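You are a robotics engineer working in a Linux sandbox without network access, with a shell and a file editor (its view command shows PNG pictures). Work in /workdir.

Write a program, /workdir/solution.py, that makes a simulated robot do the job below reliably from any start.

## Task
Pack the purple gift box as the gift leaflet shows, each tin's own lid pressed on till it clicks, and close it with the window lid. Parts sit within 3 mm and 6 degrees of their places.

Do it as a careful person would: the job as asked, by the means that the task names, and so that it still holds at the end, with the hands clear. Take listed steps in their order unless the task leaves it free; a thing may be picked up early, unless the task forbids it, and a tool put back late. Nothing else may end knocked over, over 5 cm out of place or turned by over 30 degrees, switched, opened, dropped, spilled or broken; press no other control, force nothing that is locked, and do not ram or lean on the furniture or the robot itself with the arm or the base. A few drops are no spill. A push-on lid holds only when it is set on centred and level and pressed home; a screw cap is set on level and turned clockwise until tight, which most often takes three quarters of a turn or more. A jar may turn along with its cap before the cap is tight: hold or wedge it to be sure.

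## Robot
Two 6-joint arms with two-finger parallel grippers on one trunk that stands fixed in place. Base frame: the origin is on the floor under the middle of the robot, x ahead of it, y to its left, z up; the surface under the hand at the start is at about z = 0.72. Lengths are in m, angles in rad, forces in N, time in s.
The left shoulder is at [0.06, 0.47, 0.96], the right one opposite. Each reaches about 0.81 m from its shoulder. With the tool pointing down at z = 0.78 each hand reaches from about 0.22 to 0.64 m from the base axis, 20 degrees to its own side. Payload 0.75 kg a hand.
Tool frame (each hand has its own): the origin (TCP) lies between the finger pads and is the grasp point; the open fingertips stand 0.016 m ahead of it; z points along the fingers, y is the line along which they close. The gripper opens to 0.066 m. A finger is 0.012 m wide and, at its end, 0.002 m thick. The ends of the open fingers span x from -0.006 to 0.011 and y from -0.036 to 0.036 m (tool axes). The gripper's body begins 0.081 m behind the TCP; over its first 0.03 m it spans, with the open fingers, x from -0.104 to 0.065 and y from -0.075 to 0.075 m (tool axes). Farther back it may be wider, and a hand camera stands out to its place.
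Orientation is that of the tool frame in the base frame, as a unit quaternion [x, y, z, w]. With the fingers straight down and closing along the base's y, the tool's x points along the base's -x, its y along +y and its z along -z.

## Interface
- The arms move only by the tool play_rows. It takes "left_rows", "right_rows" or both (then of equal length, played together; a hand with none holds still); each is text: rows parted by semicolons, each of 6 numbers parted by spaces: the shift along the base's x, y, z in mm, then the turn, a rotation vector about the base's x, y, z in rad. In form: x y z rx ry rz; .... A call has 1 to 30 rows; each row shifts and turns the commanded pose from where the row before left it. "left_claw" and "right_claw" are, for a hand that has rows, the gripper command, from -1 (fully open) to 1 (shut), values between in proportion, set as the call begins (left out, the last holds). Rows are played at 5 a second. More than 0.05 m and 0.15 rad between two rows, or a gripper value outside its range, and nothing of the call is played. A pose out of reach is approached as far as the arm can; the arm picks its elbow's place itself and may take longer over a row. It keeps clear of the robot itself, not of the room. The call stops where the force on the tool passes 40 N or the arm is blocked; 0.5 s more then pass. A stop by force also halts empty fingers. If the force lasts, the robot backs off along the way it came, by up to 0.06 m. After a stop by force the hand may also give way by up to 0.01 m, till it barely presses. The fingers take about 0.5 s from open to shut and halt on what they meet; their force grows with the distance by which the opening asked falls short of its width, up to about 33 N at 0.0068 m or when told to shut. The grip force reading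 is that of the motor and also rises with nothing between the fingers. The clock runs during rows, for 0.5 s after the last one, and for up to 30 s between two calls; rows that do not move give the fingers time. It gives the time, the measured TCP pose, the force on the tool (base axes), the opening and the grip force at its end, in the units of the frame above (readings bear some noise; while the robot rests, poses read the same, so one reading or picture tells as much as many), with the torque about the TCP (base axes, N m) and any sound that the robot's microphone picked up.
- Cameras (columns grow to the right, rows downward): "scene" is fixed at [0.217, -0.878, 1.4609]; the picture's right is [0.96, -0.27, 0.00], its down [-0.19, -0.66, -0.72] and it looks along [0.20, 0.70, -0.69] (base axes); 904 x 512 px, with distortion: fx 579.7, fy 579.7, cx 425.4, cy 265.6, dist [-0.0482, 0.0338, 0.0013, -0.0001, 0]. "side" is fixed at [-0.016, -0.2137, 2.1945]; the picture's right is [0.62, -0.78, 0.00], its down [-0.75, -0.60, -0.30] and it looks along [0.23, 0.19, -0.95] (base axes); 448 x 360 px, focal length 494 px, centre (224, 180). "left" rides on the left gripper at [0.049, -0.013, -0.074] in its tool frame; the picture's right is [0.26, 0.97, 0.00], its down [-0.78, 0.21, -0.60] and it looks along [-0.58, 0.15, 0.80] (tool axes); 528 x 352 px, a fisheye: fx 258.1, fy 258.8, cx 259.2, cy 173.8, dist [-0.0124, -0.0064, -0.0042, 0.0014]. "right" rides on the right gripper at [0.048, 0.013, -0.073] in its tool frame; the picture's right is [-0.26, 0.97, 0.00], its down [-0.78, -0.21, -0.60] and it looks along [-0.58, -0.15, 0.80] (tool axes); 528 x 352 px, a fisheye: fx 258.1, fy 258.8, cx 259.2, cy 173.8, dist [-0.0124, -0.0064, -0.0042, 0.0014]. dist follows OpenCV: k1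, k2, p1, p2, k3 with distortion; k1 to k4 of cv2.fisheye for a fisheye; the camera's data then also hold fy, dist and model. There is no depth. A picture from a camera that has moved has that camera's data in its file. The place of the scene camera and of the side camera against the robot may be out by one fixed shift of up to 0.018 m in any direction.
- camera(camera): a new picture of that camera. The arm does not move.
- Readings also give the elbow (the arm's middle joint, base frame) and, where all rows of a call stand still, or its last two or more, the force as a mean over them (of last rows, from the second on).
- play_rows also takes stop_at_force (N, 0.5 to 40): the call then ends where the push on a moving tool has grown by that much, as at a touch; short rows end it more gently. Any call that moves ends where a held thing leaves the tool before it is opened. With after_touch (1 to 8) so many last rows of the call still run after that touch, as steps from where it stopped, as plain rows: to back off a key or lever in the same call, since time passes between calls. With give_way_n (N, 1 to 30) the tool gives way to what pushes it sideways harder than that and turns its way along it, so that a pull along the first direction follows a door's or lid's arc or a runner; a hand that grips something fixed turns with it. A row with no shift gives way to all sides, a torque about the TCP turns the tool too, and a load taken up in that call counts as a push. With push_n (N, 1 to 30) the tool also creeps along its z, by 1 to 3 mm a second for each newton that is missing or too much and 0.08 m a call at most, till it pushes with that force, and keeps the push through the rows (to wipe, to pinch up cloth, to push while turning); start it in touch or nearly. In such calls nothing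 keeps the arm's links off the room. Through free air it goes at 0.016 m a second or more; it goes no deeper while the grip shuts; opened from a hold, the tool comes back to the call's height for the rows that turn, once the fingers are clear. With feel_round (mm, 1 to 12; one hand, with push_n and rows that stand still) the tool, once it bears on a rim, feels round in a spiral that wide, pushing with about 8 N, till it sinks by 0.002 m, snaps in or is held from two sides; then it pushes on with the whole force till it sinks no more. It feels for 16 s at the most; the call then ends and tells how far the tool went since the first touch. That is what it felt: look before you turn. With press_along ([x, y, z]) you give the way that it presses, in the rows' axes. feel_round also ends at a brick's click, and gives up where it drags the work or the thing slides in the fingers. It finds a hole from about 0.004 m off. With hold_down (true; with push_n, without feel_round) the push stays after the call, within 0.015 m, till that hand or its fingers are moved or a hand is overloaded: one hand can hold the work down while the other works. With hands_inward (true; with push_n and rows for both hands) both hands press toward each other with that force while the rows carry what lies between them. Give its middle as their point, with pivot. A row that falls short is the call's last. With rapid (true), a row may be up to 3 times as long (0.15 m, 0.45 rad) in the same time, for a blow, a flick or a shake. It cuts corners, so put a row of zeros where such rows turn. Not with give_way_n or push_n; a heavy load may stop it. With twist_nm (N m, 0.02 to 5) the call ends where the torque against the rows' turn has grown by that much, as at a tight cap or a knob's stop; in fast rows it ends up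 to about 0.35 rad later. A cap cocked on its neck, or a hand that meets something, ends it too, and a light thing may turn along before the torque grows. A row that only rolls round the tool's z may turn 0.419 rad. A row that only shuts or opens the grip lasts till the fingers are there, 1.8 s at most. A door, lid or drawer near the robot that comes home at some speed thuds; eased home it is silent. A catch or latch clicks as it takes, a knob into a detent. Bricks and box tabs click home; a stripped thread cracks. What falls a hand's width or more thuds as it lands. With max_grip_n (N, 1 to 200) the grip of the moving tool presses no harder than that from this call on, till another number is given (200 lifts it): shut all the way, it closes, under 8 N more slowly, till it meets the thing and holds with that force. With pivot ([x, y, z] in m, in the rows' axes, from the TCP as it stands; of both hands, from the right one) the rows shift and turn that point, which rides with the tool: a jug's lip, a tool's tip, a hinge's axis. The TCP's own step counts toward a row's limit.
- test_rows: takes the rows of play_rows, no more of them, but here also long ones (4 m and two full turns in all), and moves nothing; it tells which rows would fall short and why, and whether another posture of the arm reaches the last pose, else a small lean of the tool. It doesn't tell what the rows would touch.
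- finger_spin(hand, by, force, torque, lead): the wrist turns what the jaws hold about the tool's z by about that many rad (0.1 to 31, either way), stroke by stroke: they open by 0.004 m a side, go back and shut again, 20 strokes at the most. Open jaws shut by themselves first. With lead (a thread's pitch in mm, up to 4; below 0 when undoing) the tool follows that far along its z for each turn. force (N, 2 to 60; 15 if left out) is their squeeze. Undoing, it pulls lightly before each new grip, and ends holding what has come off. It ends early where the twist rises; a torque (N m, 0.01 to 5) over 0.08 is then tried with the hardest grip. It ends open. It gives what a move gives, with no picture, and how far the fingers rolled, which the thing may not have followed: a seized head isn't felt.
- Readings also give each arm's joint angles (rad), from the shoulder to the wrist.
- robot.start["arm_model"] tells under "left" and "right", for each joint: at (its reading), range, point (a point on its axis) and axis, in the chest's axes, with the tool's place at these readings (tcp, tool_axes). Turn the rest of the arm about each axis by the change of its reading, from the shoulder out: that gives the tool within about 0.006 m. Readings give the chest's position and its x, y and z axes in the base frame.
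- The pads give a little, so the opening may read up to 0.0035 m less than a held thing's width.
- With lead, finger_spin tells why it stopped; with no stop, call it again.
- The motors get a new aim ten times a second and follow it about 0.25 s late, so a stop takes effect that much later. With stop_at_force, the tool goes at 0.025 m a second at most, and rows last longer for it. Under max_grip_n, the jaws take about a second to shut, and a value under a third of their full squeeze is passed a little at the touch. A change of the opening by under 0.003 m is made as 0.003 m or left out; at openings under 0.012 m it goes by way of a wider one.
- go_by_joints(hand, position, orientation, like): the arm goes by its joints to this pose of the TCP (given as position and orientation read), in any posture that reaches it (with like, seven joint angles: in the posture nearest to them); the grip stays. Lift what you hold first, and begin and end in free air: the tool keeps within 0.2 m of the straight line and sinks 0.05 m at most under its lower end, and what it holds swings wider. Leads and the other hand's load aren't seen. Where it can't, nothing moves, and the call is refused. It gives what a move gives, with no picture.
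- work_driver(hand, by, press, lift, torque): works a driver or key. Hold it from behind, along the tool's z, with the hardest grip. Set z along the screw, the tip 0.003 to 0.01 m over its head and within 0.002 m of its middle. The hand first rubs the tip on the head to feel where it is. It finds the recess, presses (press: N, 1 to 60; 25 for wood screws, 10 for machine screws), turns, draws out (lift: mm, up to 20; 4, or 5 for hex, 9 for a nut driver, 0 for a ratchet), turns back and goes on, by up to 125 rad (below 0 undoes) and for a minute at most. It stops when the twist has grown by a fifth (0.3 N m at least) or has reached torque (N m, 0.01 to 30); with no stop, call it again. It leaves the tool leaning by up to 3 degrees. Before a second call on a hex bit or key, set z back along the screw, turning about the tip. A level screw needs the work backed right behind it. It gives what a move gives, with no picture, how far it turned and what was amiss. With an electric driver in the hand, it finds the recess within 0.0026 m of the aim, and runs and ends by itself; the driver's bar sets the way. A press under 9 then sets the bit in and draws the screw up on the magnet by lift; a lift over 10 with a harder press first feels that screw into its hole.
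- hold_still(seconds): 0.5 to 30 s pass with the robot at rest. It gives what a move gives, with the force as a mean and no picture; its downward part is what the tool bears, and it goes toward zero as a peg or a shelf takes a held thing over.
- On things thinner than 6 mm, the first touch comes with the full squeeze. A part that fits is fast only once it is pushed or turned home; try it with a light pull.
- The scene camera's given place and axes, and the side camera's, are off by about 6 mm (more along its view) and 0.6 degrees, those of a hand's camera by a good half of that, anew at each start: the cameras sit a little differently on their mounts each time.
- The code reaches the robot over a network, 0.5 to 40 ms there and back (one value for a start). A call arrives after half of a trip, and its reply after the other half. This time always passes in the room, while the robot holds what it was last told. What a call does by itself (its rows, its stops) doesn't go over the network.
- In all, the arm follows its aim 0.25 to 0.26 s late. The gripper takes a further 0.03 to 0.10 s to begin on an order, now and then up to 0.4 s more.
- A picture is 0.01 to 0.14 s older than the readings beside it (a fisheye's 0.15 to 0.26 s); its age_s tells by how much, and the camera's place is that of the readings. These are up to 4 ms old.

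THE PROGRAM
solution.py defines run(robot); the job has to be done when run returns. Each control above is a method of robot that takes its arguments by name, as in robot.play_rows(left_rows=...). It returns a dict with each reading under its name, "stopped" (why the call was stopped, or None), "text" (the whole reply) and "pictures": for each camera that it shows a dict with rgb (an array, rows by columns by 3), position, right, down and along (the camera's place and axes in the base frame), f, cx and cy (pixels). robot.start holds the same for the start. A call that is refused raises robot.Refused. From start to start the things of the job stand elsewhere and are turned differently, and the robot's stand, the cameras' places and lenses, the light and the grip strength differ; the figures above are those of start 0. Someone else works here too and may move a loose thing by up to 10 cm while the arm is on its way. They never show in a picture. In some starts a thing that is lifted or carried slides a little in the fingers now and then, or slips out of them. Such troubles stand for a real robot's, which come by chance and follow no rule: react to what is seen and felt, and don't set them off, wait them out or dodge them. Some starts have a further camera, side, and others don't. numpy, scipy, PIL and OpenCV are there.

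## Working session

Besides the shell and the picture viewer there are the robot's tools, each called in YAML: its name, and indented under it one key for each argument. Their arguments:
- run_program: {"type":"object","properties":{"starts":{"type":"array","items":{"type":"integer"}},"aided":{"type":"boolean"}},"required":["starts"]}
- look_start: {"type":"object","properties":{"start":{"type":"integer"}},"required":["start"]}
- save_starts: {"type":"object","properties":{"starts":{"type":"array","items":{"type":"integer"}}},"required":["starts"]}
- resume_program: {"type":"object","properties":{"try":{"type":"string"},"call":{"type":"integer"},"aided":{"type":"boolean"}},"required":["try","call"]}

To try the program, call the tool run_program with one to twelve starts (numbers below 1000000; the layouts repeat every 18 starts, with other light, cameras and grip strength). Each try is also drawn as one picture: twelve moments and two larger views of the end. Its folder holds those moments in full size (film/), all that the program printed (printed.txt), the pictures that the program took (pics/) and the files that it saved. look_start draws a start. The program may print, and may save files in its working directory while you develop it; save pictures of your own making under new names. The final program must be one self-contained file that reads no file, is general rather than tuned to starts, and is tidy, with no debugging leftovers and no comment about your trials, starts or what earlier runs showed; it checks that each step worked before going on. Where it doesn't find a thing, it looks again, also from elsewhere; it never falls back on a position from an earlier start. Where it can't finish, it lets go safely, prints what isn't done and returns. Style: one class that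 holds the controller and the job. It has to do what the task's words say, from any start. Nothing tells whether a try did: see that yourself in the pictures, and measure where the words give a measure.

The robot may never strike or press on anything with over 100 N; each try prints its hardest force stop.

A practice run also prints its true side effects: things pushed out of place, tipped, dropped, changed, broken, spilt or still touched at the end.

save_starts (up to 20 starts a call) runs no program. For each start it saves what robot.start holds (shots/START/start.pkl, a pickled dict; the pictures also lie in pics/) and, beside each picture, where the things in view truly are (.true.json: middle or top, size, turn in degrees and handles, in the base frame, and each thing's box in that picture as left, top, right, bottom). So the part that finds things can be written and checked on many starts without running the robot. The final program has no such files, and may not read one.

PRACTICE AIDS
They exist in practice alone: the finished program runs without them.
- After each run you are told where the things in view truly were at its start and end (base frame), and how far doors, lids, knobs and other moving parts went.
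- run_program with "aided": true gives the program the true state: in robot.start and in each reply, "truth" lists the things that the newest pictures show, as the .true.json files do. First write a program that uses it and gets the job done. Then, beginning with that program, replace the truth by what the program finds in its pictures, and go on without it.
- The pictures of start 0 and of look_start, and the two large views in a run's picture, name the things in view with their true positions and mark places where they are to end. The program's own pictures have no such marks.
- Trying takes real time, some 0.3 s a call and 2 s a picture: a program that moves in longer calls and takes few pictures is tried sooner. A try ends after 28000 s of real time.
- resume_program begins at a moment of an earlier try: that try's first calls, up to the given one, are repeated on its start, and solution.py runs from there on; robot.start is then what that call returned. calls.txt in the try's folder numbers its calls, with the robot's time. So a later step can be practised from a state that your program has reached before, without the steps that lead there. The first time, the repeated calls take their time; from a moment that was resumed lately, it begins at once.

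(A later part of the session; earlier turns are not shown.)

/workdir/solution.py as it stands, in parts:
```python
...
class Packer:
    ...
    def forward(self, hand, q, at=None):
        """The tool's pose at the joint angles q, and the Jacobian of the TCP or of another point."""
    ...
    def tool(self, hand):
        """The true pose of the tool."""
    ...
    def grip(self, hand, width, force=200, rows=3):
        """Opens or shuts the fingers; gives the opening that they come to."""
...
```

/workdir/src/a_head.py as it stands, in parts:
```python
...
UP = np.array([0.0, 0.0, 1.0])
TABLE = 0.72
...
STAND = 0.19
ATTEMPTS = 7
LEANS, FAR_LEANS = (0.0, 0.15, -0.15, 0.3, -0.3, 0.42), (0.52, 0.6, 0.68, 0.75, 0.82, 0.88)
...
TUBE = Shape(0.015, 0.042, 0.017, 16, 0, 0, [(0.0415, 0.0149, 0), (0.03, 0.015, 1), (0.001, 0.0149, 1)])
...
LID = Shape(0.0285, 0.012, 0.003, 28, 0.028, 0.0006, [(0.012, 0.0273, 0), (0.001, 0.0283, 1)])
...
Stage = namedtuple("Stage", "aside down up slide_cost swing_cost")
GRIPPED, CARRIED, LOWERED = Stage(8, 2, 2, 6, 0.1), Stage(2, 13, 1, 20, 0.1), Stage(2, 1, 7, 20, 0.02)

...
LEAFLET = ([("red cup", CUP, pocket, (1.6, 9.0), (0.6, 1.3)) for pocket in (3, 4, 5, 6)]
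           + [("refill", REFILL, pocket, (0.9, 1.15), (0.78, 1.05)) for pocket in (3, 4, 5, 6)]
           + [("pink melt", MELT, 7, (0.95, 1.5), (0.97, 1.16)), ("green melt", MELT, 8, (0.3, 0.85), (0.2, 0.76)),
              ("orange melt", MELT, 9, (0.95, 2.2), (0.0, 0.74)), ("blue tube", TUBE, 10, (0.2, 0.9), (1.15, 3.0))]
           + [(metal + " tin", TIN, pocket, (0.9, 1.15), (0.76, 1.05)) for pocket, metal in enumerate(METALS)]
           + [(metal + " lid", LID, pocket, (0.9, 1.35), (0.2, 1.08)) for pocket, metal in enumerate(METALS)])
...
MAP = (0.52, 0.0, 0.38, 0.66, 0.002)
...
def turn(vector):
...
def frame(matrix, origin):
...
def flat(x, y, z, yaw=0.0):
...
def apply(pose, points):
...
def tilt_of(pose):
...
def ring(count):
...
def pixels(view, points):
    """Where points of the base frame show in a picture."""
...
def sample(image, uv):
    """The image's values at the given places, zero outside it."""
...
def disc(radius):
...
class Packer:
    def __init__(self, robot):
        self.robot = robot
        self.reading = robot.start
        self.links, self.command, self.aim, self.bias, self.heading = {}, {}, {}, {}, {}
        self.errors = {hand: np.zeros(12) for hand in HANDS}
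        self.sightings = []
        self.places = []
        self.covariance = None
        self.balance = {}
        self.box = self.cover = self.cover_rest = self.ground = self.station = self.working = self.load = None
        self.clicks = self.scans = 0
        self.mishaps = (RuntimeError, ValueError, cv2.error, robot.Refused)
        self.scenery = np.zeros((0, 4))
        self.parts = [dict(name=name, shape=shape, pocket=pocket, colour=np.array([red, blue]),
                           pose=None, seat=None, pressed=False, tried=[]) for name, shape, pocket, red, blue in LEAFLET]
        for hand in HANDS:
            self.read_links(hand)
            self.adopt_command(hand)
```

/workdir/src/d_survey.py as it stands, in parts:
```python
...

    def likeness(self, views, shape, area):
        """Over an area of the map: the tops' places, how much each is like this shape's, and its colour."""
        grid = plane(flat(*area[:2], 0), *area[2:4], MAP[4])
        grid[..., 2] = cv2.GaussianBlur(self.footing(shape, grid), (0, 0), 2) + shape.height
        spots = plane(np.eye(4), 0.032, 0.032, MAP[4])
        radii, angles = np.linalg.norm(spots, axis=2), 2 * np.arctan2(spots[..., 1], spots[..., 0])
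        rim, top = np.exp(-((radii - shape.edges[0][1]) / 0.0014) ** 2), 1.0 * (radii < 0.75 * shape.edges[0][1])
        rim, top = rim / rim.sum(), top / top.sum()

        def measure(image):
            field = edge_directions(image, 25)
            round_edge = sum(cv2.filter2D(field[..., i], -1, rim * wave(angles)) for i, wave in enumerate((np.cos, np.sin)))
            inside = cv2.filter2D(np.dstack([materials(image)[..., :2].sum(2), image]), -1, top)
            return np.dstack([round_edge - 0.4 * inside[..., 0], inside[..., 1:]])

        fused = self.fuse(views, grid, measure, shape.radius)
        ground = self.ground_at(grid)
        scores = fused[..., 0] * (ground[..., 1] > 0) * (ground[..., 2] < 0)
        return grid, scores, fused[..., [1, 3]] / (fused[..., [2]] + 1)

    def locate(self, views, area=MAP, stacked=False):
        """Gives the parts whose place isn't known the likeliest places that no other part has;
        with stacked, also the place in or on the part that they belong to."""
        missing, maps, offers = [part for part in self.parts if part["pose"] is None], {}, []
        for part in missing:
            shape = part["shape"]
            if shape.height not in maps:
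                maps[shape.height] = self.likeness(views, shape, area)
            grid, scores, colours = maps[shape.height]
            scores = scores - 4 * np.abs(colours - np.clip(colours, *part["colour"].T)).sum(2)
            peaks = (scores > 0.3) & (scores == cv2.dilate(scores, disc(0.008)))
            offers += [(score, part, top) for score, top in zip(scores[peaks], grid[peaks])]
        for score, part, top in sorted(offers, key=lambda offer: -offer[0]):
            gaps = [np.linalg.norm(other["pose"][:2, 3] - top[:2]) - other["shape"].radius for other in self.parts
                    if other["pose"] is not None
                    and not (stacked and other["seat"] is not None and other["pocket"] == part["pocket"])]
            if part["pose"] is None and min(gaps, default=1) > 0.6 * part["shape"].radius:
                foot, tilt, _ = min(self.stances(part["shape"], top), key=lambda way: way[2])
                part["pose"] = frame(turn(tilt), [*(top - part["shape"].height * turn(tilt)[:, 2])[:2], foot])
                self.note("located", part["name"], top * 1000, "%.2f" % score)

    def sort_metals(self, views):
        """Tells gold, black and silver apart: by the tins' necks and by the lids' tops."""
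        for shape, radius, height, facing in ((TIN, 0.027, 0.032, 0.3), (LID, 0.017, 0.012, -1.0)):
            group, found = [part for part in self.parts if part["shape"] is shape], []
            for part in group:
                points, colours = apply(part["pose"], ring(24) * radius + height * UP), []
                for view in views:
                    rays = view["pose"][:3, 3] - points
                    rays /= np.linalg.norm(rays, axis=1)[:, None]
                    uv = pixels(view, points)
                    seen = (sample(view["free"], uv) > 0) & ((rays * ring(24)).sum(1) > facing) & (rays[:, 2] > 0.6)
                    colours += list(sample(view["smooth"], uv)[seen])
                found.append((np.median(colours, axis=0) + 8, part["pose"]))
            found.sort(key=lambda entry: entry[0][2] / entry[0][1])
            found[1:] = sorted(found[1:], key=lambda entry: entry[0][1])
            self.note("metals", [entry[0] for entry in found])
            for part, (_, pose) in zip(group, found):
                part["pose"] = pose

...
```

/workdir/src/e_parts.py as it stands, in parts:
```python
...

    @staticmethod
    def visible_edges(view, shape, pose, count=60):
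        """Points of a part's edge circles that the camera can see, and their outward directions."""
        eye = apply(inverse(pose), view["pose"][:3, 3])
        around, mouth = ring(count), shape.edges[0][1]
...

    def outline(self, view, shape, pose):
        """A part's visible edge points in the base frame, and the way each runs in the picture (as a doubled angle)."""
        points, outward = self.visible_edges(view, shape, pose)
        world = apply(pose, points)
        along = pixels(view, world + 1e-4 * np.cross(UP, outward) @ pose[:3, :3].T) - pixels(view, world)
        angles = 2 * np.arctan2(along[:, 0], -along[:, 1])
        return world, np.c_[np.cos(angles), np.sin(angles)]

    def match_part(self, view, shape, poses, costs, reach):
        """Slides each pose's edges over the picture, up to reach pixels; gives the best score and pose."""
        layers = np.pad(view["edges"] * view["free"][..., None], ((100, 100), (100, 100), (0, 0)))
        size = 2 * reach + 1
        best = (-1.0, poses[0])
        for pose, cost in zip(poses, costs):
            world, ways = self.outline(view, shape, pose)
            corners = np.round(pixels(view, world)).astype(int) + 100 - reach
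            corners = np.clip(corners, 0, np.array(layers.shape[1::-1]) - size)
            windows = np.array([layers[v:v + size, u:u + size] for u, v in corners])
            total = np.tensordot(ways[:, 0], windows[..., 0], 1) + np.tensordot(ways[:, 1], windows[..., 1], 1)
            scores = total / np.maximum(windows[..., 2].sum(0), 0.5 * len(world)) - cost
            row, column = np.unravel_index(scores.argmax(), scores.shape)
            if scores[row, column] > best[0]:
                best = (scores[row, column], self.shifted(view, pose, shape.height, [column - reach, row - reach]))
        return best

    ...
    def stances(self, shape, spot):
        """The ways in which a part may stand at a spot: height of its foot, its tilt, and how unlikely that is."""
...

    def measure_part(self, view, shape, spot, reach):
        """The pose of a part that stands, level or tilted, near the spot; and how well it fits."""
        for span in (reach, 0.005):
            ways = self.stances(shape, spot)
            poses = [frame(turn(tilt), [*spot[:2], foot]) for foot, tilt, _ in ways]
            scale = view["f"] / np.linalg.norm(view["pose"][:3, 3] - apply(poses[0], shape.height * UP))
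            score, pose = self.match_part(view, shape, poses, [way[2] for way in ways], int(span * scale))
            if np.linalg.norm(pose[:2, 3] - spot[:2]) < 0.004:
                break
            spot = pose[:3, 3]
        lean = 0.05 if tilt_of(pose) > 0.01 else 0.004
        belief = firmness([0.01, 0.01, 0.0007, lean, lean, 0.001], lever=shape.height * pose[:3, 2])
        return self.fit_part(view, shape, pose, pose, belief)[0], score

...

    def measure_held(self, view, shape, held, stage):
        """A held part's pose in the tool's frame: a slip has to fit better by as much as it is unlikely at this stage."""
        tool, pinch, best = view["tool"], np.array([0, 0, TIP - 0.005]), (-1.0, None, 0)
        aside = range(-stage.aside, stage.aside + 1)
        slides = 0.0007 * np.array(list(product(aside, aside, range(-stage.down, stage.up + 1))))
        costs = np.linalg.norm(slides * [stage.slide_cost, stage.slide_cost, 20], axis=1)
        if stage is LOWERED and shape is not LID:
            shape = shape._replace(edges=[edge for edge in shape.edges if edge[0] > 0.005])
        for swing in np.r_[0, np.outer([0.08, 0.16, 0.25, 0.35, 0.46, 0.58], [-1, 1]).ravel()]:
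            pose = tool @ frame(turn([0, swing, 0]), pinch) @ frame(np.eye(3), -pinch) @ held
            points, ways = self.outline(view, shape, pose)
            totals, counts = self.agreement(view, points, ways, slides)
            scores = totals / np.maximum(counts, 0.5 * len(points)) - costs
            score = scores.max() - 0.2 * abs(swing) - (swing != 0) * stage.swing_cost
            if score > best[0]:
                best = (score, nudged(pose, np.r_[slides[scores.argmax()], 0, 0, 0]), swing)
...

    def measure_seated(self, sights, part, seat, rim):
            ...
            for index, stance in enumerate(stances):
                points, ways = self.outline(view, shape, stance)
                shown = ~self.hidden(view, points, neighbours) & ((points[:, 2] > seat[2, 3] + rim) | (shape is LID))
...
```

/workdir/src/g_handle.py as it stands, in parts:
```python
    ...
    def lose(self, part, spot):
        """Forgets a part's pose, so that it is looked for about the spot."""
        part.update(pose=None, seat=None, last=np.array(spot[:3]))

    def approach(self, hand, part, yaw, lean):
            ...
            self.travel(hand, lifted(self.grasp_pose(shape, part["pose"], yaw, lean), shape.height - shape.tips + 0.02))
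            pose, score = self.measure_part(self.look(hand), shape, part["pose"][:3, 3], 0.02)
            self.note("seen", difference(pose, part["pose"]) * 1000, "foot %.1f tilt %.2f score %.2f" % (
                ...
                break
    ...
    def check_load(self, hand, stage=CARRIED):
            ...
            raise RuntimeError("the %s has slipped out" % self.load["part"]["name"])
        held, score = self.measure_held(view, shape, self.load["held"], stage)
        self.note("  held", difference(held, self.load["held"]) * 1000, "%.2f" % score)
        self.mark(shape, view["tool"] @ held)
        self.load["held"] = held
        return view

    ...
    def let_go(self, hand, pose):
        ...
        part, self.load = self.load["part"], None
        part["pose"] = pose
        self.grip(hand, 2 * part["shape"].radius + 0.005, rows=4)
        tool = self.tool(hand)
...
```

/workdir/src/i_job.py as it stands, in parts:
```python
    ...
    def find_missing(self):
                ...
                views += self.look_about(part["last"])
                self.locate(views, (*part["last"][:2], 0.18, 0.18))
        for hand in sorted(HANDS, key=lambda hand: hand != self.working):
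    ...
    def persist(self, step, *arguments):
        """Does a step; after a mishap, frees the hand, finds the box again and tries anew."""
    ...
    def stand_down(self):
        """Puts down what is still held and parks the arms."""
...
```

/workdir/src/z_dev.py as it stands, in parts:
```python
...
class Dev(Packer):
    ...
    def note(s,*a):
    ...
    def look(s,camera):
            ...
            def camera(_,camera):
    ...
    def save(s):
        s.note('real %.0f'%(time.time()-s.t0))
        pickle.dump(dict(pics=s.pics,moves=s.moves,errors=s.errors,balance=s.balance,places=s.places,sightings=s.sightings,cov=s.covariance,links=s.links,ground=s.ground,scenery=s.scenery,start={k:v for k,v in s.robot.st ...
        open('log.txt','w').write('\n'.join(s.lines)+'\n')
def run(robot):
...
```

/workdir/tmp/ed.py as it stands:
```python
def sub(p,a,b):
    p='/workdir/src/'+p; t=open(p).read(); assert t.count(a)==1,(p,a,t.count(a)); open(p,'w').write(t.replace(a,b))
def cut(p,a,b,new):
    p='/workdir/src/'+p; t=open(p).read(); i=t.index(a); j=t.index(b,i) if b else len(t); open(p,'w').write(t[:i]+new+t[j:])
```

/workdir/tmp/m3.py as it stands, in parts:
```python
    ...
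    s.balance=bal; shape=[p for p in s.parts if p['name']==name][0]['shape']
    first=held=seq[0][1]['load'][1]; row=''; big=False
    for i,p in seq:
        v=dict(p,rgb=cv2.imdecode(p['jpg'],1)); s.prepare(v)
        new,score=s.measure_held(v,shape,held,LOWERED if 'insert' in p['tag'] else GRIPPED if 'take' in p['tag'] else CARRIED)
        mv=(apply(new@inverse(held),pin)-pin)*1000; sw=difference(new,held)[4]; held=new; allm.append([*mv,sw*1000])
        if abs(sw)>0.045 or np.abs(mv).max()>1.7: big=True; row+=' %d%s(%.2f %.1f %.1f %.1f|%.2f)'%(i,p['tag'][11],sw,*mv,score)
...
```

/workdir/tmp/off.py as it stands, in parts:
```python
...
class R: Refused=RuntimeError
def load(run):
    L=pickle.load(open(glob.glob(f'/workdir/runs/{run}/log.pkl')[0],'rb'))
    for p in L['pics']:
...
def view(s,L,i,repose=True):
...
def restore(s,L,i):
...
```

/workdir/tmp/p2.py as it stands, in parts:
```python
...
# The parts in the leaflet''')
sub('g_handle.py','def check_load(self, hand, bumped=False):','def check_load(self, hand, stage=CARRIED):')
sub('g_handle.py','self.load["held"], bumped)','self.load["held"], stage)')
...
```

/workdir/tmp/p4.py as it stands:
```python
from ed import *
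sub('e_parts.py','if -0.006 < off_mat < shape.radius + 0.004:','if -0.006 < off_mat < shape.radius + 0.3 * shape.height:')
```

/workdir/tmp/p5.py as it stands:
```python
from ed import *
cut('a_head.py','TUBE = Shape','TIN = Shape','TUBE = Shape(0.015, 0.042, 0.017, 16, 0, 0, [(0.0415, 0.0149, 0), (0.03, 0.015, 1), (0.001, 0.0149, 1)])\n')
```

View /workdir/tmp/a.png

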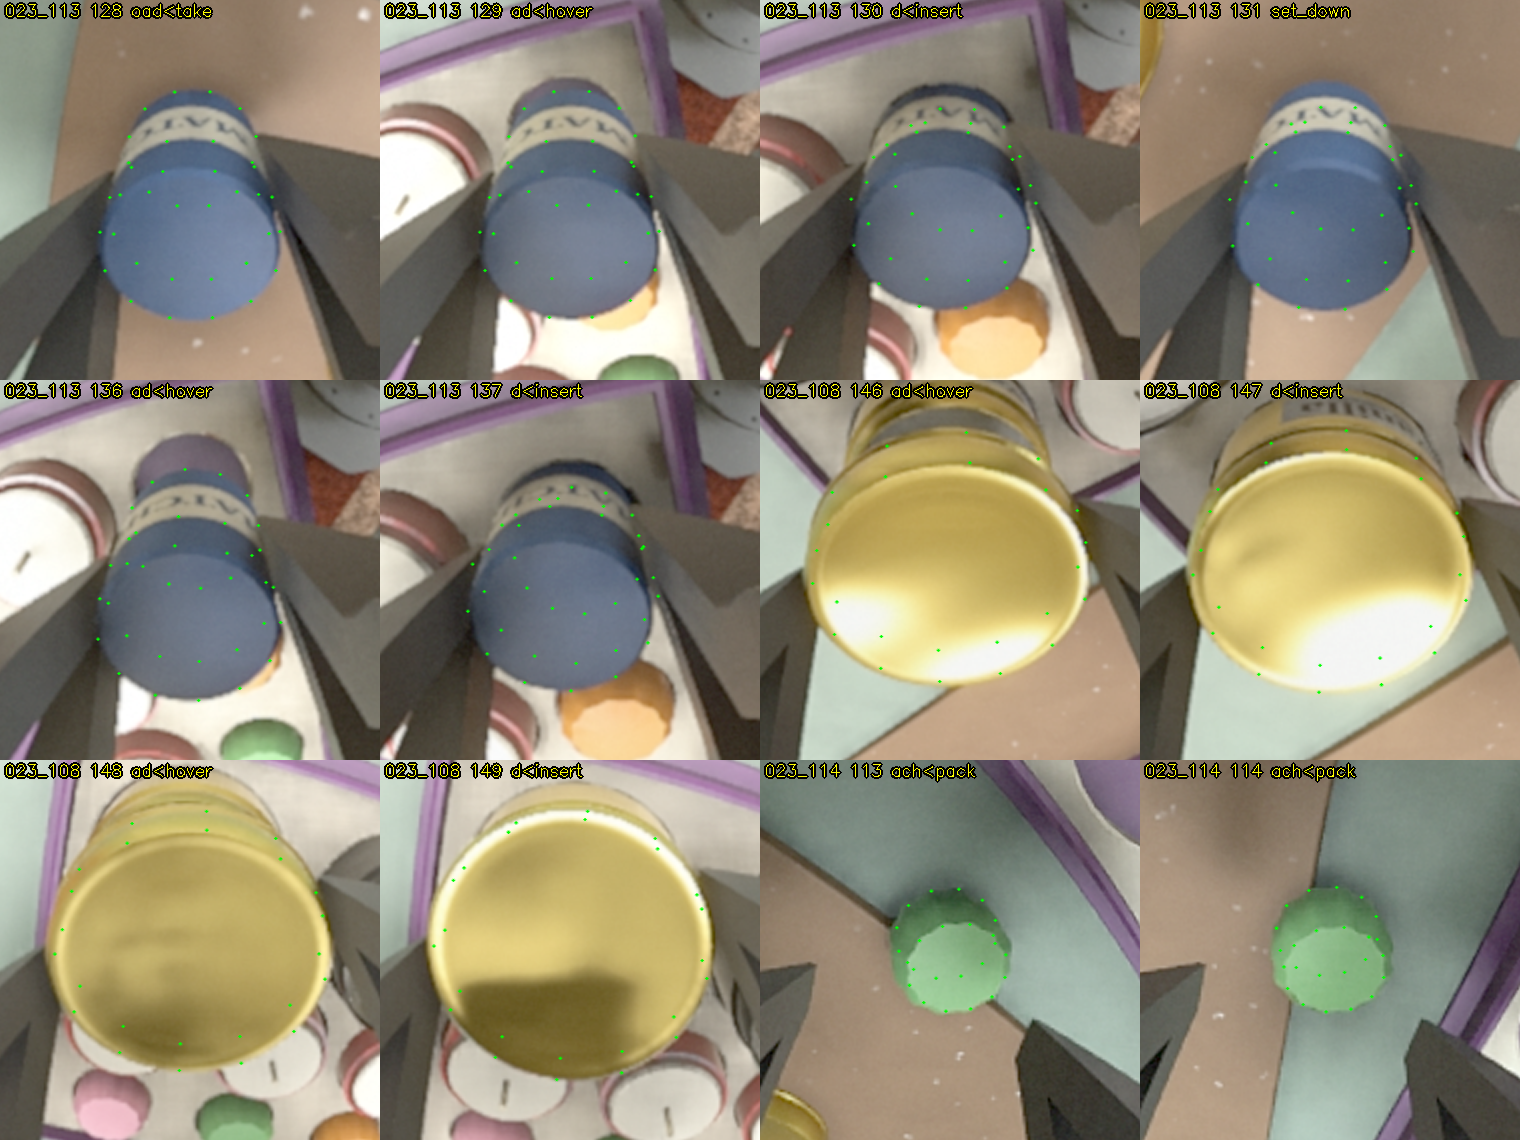

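```bash
cd /workdir/tmp && cat > p6.py <<'E'
from ed import *
cut('e_parts.py','    def outline(self','        world = apply(pose, points)','''    @staticmethod
    def outline(view, pose, points, outward):
        """A part's edge points in the base frame, and the way each runs in the picture (as a doubled angle)."""
''')
sub('e_parts.py','world, ways = self.outline(view, shape, pose)','world, ways = self.outline(view, pose, *self.visible_edges(view, shape, pose))')
sub('e_parts.py','points, ways = self.outline(view, shape, stance)','points, ways = self.outline(view, stance, *self.visible_edges(view, shape, stance))')
sub('e_parts.py','''            points, ways = self.outline(view, shape, pose)
''','''            points, ways = self.outline(view, pose, *(edges or self.visible_edges(view, shape, pose)))
''')
cut('e_parts.py','        if stage is LOWERED','        for swing in np.r_[0, np.outer','''        edges = earlier and self.clear_edges(earlier, shape, earlier["tool"] @ held)
''')
sub('e_parts.py','''    def measure_held(self, view, shape, held, stage):
''','''    def clear_edges(self, view, shape, pose):
        """Those of a part's edge points that show clearly in a picture, if there are enough of them."""
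        points, outward = self.visible_edges(view, shape, pose)
        world, ways = self.outline(view, pose, points, outward)
        clear = (sample(view["edges"], pixels(view, world))[:, :2] * ways).sum(1) > 0.4
        return (points[clear], outward[clear]) if clear.sum() > 25 else None

    def measure_held(self, view, earlier, shape, held, stage):
''')
sub('g_handle.py','self.measure_held(view, shape,','self.measure_held(view, self.load.get("view"), shape,')
sub('g_handle.py','''        self.load["held"] = held
        return view''','''        self.load.update(held=held, view=view)
        return view''')
E
python3 p6.py; sed -i "s/new,score=s.measure_held(v,shape,/new,score=s.measure_held(v,prev,shape,/; s/row=''; big=False/row=''; big=False; prev=None/; s/held=new; allm/held=new; prev=v; allm/" m3.py; time python3 m3.py '' fresh > m3_new.txt; grep "[0-9][his](" m3_new.txt | cut -c1-150; tail -n1 m3_new.txt
```

```text
019 19 gold lid  147i(-0.26 -0.8 0.5 -0.9|0.72)
020 29 red cup  43t(-0.01 -0.0 2.4 1.3|0.59) 45i(-0.14 0.4 0.1 -0.5|0.58)
020 29 red cup  51i(-0.07 -0.6 -0.1 0.3|0.57)
020 34 red cup  36t(-0.01 -1.9 -0.5 0.8|0.65) 40i(-0.11 -0.1 -0.2 -1.0|0.55)
020 34 red cup  61i(-0.08 0.7 -0.4 -1.2|0.62) 63i(0.06 0.0 -0.1 -0.3|0.70) 65i(-0.09 0.3 0.1 -0.6|0.65)
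020 34 red cup  75i(-0.15 -0.4 0.0 0.4|0.57)
020 34 red cup  85i(-0.15 0.7 -0.0 -0.7|0.62)
020 34 black lid  195t(-0.01 -1.8 0.1 -0.7|0.56) 197i(0.06 0.0 -0.5 0.3|0.50)
020 40 refill  84i(-0.08 -0.2 0.6 -0.4|0.54)
020 43 red cup  40i(-0.10 0.2 -0.2 -0.4|0.67)
020 43 red cup  53t(-0.02 -3.6 0.4 1.6|0.65) 55i(-0.07 -0.2 0.2 0.6|0.53)
020 43 black lid  190i(0.18 -0.9 -0.4 -0.0|0.50) 192i(0.07 -0.7 0.7 0.2|0.50) 195i(0.45 0.9 0.1 -0.3|0.45)
021 27 gold tin  117h(0.02 0.2 -0.1 4.8|0.56)
021 27 gold lid  139i(-0.00 0.4 -0.1 -1.8|0.74)
021 47 pink melt  108i(0.06 0.7 -0.3 -1.3|0.54)
021 61 refill  75i(-0.05 -0.1 -0.1 0.3|0.52)
021 61 green melt  93i(-0.05 -1.6 -0.1 1.6|0.60)
021 61 silver tin  126i(0.02 0.5 0.0 -2.0|0.65)
022 31 green melt  108i(0.07 0.4 0.1 -0.9|0.61)
022 31 orange melt  114i(-0.07 -1.3 -0.2 1.5|0.54)
022 33 refill  90i(0.10 -1.0 0.4 1.0|0.49)
022 33 green melt  109i(0.08 0.2 -0.1 -0.7|0.62)
022 35 pink melt  104i(0.08 0.5 0.1 -0.1|0.58)
022 35 green melt  110i(0.07 0.6 0.4 -1.1|0.53)
022 35 black lid  166i(0.07 0.8 0.1 -0.6|0.66)
022 42 red cup  67i(-0.00 0.8 -0.1 -2.3|0.63) 68h(0.00 -1.8 0.5 1.6|0.61)
022 42 refill  80h(0.10 -1.4 0.4 -0.9|0.36) 81i(-0.09 0.2 -0.0 0.6|0.56)
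022 42 refill  98h(-0.00 0.0 0.2 1.8|0.50)
022 42 orange melt  122t(0.01 -4.8 -0.3 1.2|0.61) 124i(-0.11 0.1 0.0 0.4|0.68) 126i(0.06 -0.6 0.3 -0.8|0.66)
022 42 blue tube  130t(-0.01 -1.9 -0.1 1.3|0.62) 131h(-0.00 -0.4 -0.2 4.4|0.61)
022 42 black tin  153i(-0.15 -0.2 0.1 -1.1|0.61)
022 44 blue tube  125h(-0.00 0.2 0.3 3.0|0.50) 126i(0.18 0.7 -0.5 -1.2|0.65) 127h(0.17 1.3 -0.3 -0.6|0.49) 128i(-0.39 -1.9 1.0 -2.3|0.53)
022 44 gold lid  155i(0.11 -0.0 0.1 -0.2|0.70)
022 44 black lid  161s(0.02 2.2 0.2 0.0|0.58)
022 46 refill  78i(-0.24 0.2 0.1 0.5|0.57)
022 46 refill  96i(0.08 -0.1 0.1 -0.8|0.57)
022 48 refill  90i(-0.17 0.1 -0.3 0.1|0.57)
022 79 red cup  50i(-0.09 -0.0 0.2 -0.2|0.69)
022 79 red cup  55s(-0.00 0.6 0.4 1.9|0.65)
022 79 black lid  181i(0.08 1.2 -0.4 -1.3|0.60)
023 108 blue tube  120i(-0.05 -0.8 -0.0 1.3|0.58)
023 108 gold lid  147i(-0.10 1.2 -0.1 -2.1|0.65) 149i(-0.28 -0.5 0.5 -0.2|0.65)
023 109 silver lid  169t(0.01 -1.8 0.2 -0.0|0.66) 171i(0.08 -0.2 0.2 -0.2|0.69)
023 111 pink melt  109i(0.07 0.3 -0.1 -0.9|0.53)
023 111 green melt  115i(0.08 1.0 0.2 -1.3|0.52)
023 111 black lid  161i(0.06 0.2 -0.0 -0.5|0.62)
023 112 red cup  72i(-0.10 0.1 0.6 -0.5|0.63)
023 113 orange melt  123h(0.02 0.9 0.4 2.1|0.60)
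023 114 red cup  52i(0.16 -0.1 0.1 -0.8|0.62)
023 114 red cup  75i(-0.02 1.4 -0.3 -2.3|0.61)
023 114 green melt  124i(0.09 1.5 0.5 -2.9|0.55)
023 114 blue tube  136i(0.00 1.9 0.2 -2.0|0.60)
023 114 black lid  174i(-0.01 0.4 0.2 -1.9|0.70)
023 122 orange melt  114i(-0.11 -0.3 0.2 0.9|0.60)
1680 [[0.25, 0.2, 0.31, 5.53], [0.9, 0.54, 1.01, 14.7]]
real	2m59.667s
user	2m53.389s
sys	0m4.158s
```

```bash
cd /workdir/tmp && cat > p7.py <<'E'
from ed import *
sub('e_parts.py','''        edges = earlier and self''','''        if stage is LOWERED and shape is not LID:
            shape = shape._replace(edges=[edge for edge in shape.edges if edge[0] > 0.005])
        edges = earlier and self''')
sub('e_parts.py','clear.sum() > 25','clear.sum() > 15')
sub('a_head.py','Stage(2, 1, 7, 20, 0.02)','Stage(2, 1, 7, 20, 0.035)')
E
python3 p7.py; time python3 m3.py > m3_new.txt; grep "[0-9][his](" m3_new.txt | cut -c1-150; tail -n1 m3_new.txt
```

```text
019 19 gold lid  147i(-0.26 -0.8 0.5 -0.9|0.70)
020 29 red cup  43t(-0.01 -0.0 2.4 1.3|0.59) 45i(-0.14 0.2 0.1 -0.2|0.63)
020 29 red cup  51i(-0.01 1.2 -0.5 -2.2|0.62)
020 34 red cup  36t(-0.01 -1.9 -0.5 0.8|0.65) 38i(-0.01 1.0 0.2 -2.0|0.67) 40i(-0.09 -0.4 -0.3 -0.0|0.60)
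020 34 red cup  61i(-0.09 0.5 -0.4 -0.8|0.66) 63i(0.07 0.0 -0.3 -0.2|0.67) 65i(-0.08 0.5 0.2 -0.5|0.67)
020 34 red cup  75i(-0.10 1.0 -0.3 -2.1|0.62)
020 34 red cup  85i(-0.15 0.5 0.0 -0.2|0.63)
020 34 refill  131t(-0.01 -2.5 0.1 3.2|0.58) 133i(-0.01 1.0 -0.4 -1.8|0.73)
020 40 refill  84i(-0.09 -0.4 0.6 -0.2|0.59)
020 43 red cup  40i(-0.09 0.4 -0.1 -0.7|0.66)
020 43 black lid  190i(0.18 -0.9 -0.4 -0.0|0.49) 192i(0.07 -0.7 0.7 0.2|0.48) 195i(0.45 0.9 0.1 -0.3|0.44)
021 27 gold tin  117h(0.02 0.2 -0.1 4.8|0.56)
021 27 gold lid  139i(-0.00 0.4 -0.1 -1.8|0.74)
021 47 red cup  44t(0.01 -0.0 -4.8 0.9|0.58) 46i(0.06 -0.5 -0.2 -0.7|0.67)
021 61 refill  75i(-0.01 1.3 -0.5 -2.0|0.72)
021 61 silver tin  126i(0.02 0.5 0.0 -2.0|0.65)
022 33 refill  90i(0.11 -0.9 0.4 0.8|0.52)
022 35 orange melt  116i(-0.00 -1.7 0.1 0.2|0.66)
022 42 red cup  67i(-0.00 0.7 0.0 -2.2|0.61) 68h(0.00 -1.9 0.4 1.9|0.62)
022 42 refill  80h(0.10 -1.4 0.4 -0.9|0.36) 81i(-0.09 0.2 -0.0 0.5|0.74)
022 42 refill  98h(-0.00 0.0 0.2 1.8|0.50)
022 42 orange melt  122t(0.01 -4.8 -0.3 1.2|0.61) 124i(-0.10 0.6 0.1 -0.2|0.70)
022 42 blue tube  130t(-0.01 -1.9 -0.1 1.3|0.62) 131h(-0.00 -0.4 -0.2 4.4|0.61)
022 42 black tin  153i(-0.15 -0.2 0.1 -1.1|0.60)
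022 44 blue tube  125h(-0.00 0.2 0.3 3.0|0.50) 128i(0.08 -1.6 -0.4 -0.5|0.70)
022 44 gold lid  155i(0.11 -0.0 0.1 -0.2|0.69)
022 44 black lid  161s(0.02 2.2 0.2 0.0|0.58)
022 46 refill  78i(-0.24 0.2 0.1 0.5|0.66)
022 46 refill  96i(0.08 -0.2 0.1 -0.6|0.70)
022 48 refill  90i(-0.16 0.2 -0.3 -0.1|0.65)
022 79 red cup  50i(-0.10 -0.2 0.0 0.2|0.68)
022 79 red cup  55s(-0.00 0.6 0.4 1.9|0.65)
023 108 gold lid  147i(-0.10 1.2 -0.1 -2.1|0.64) 149i(-0.28 -0.5 0.5 -0.2|0.63)
023 109 silver lid  169t(0.01 -1.8 0.2 -0.0|0.66) 171i(0.08 -0.2 0.2 -0.2|0.68)
023 111 black lid  161i(0.06 0.2 -0.0 -0.5|0.60)
023 112 red cup  72i(-0.09 0.2 0.6 -0.6|0.64)
023 113 orange melt  123h(0.02 0.9 0.4 2.1|0.60)
023 114 red cup  52i(0.14 -0.5 0.3 0.1|0.61)
023 114 red cup  75i(-0.01 1.6 -0.6 -2.6|0.61)
023 114 black lid  174i(-0.01 0.4 0.2 -1.9|0.70)
023 122 orange melt  114i(-0.09 0.7 0.4 -0.5|0.71)
1680 [[0.24, 0.2, 0.3, 4.76], [0.88, 0.55, 0.94, 13.06]]
real	2m16.648s
user	2m15.286s
sys	0m2.061s
```

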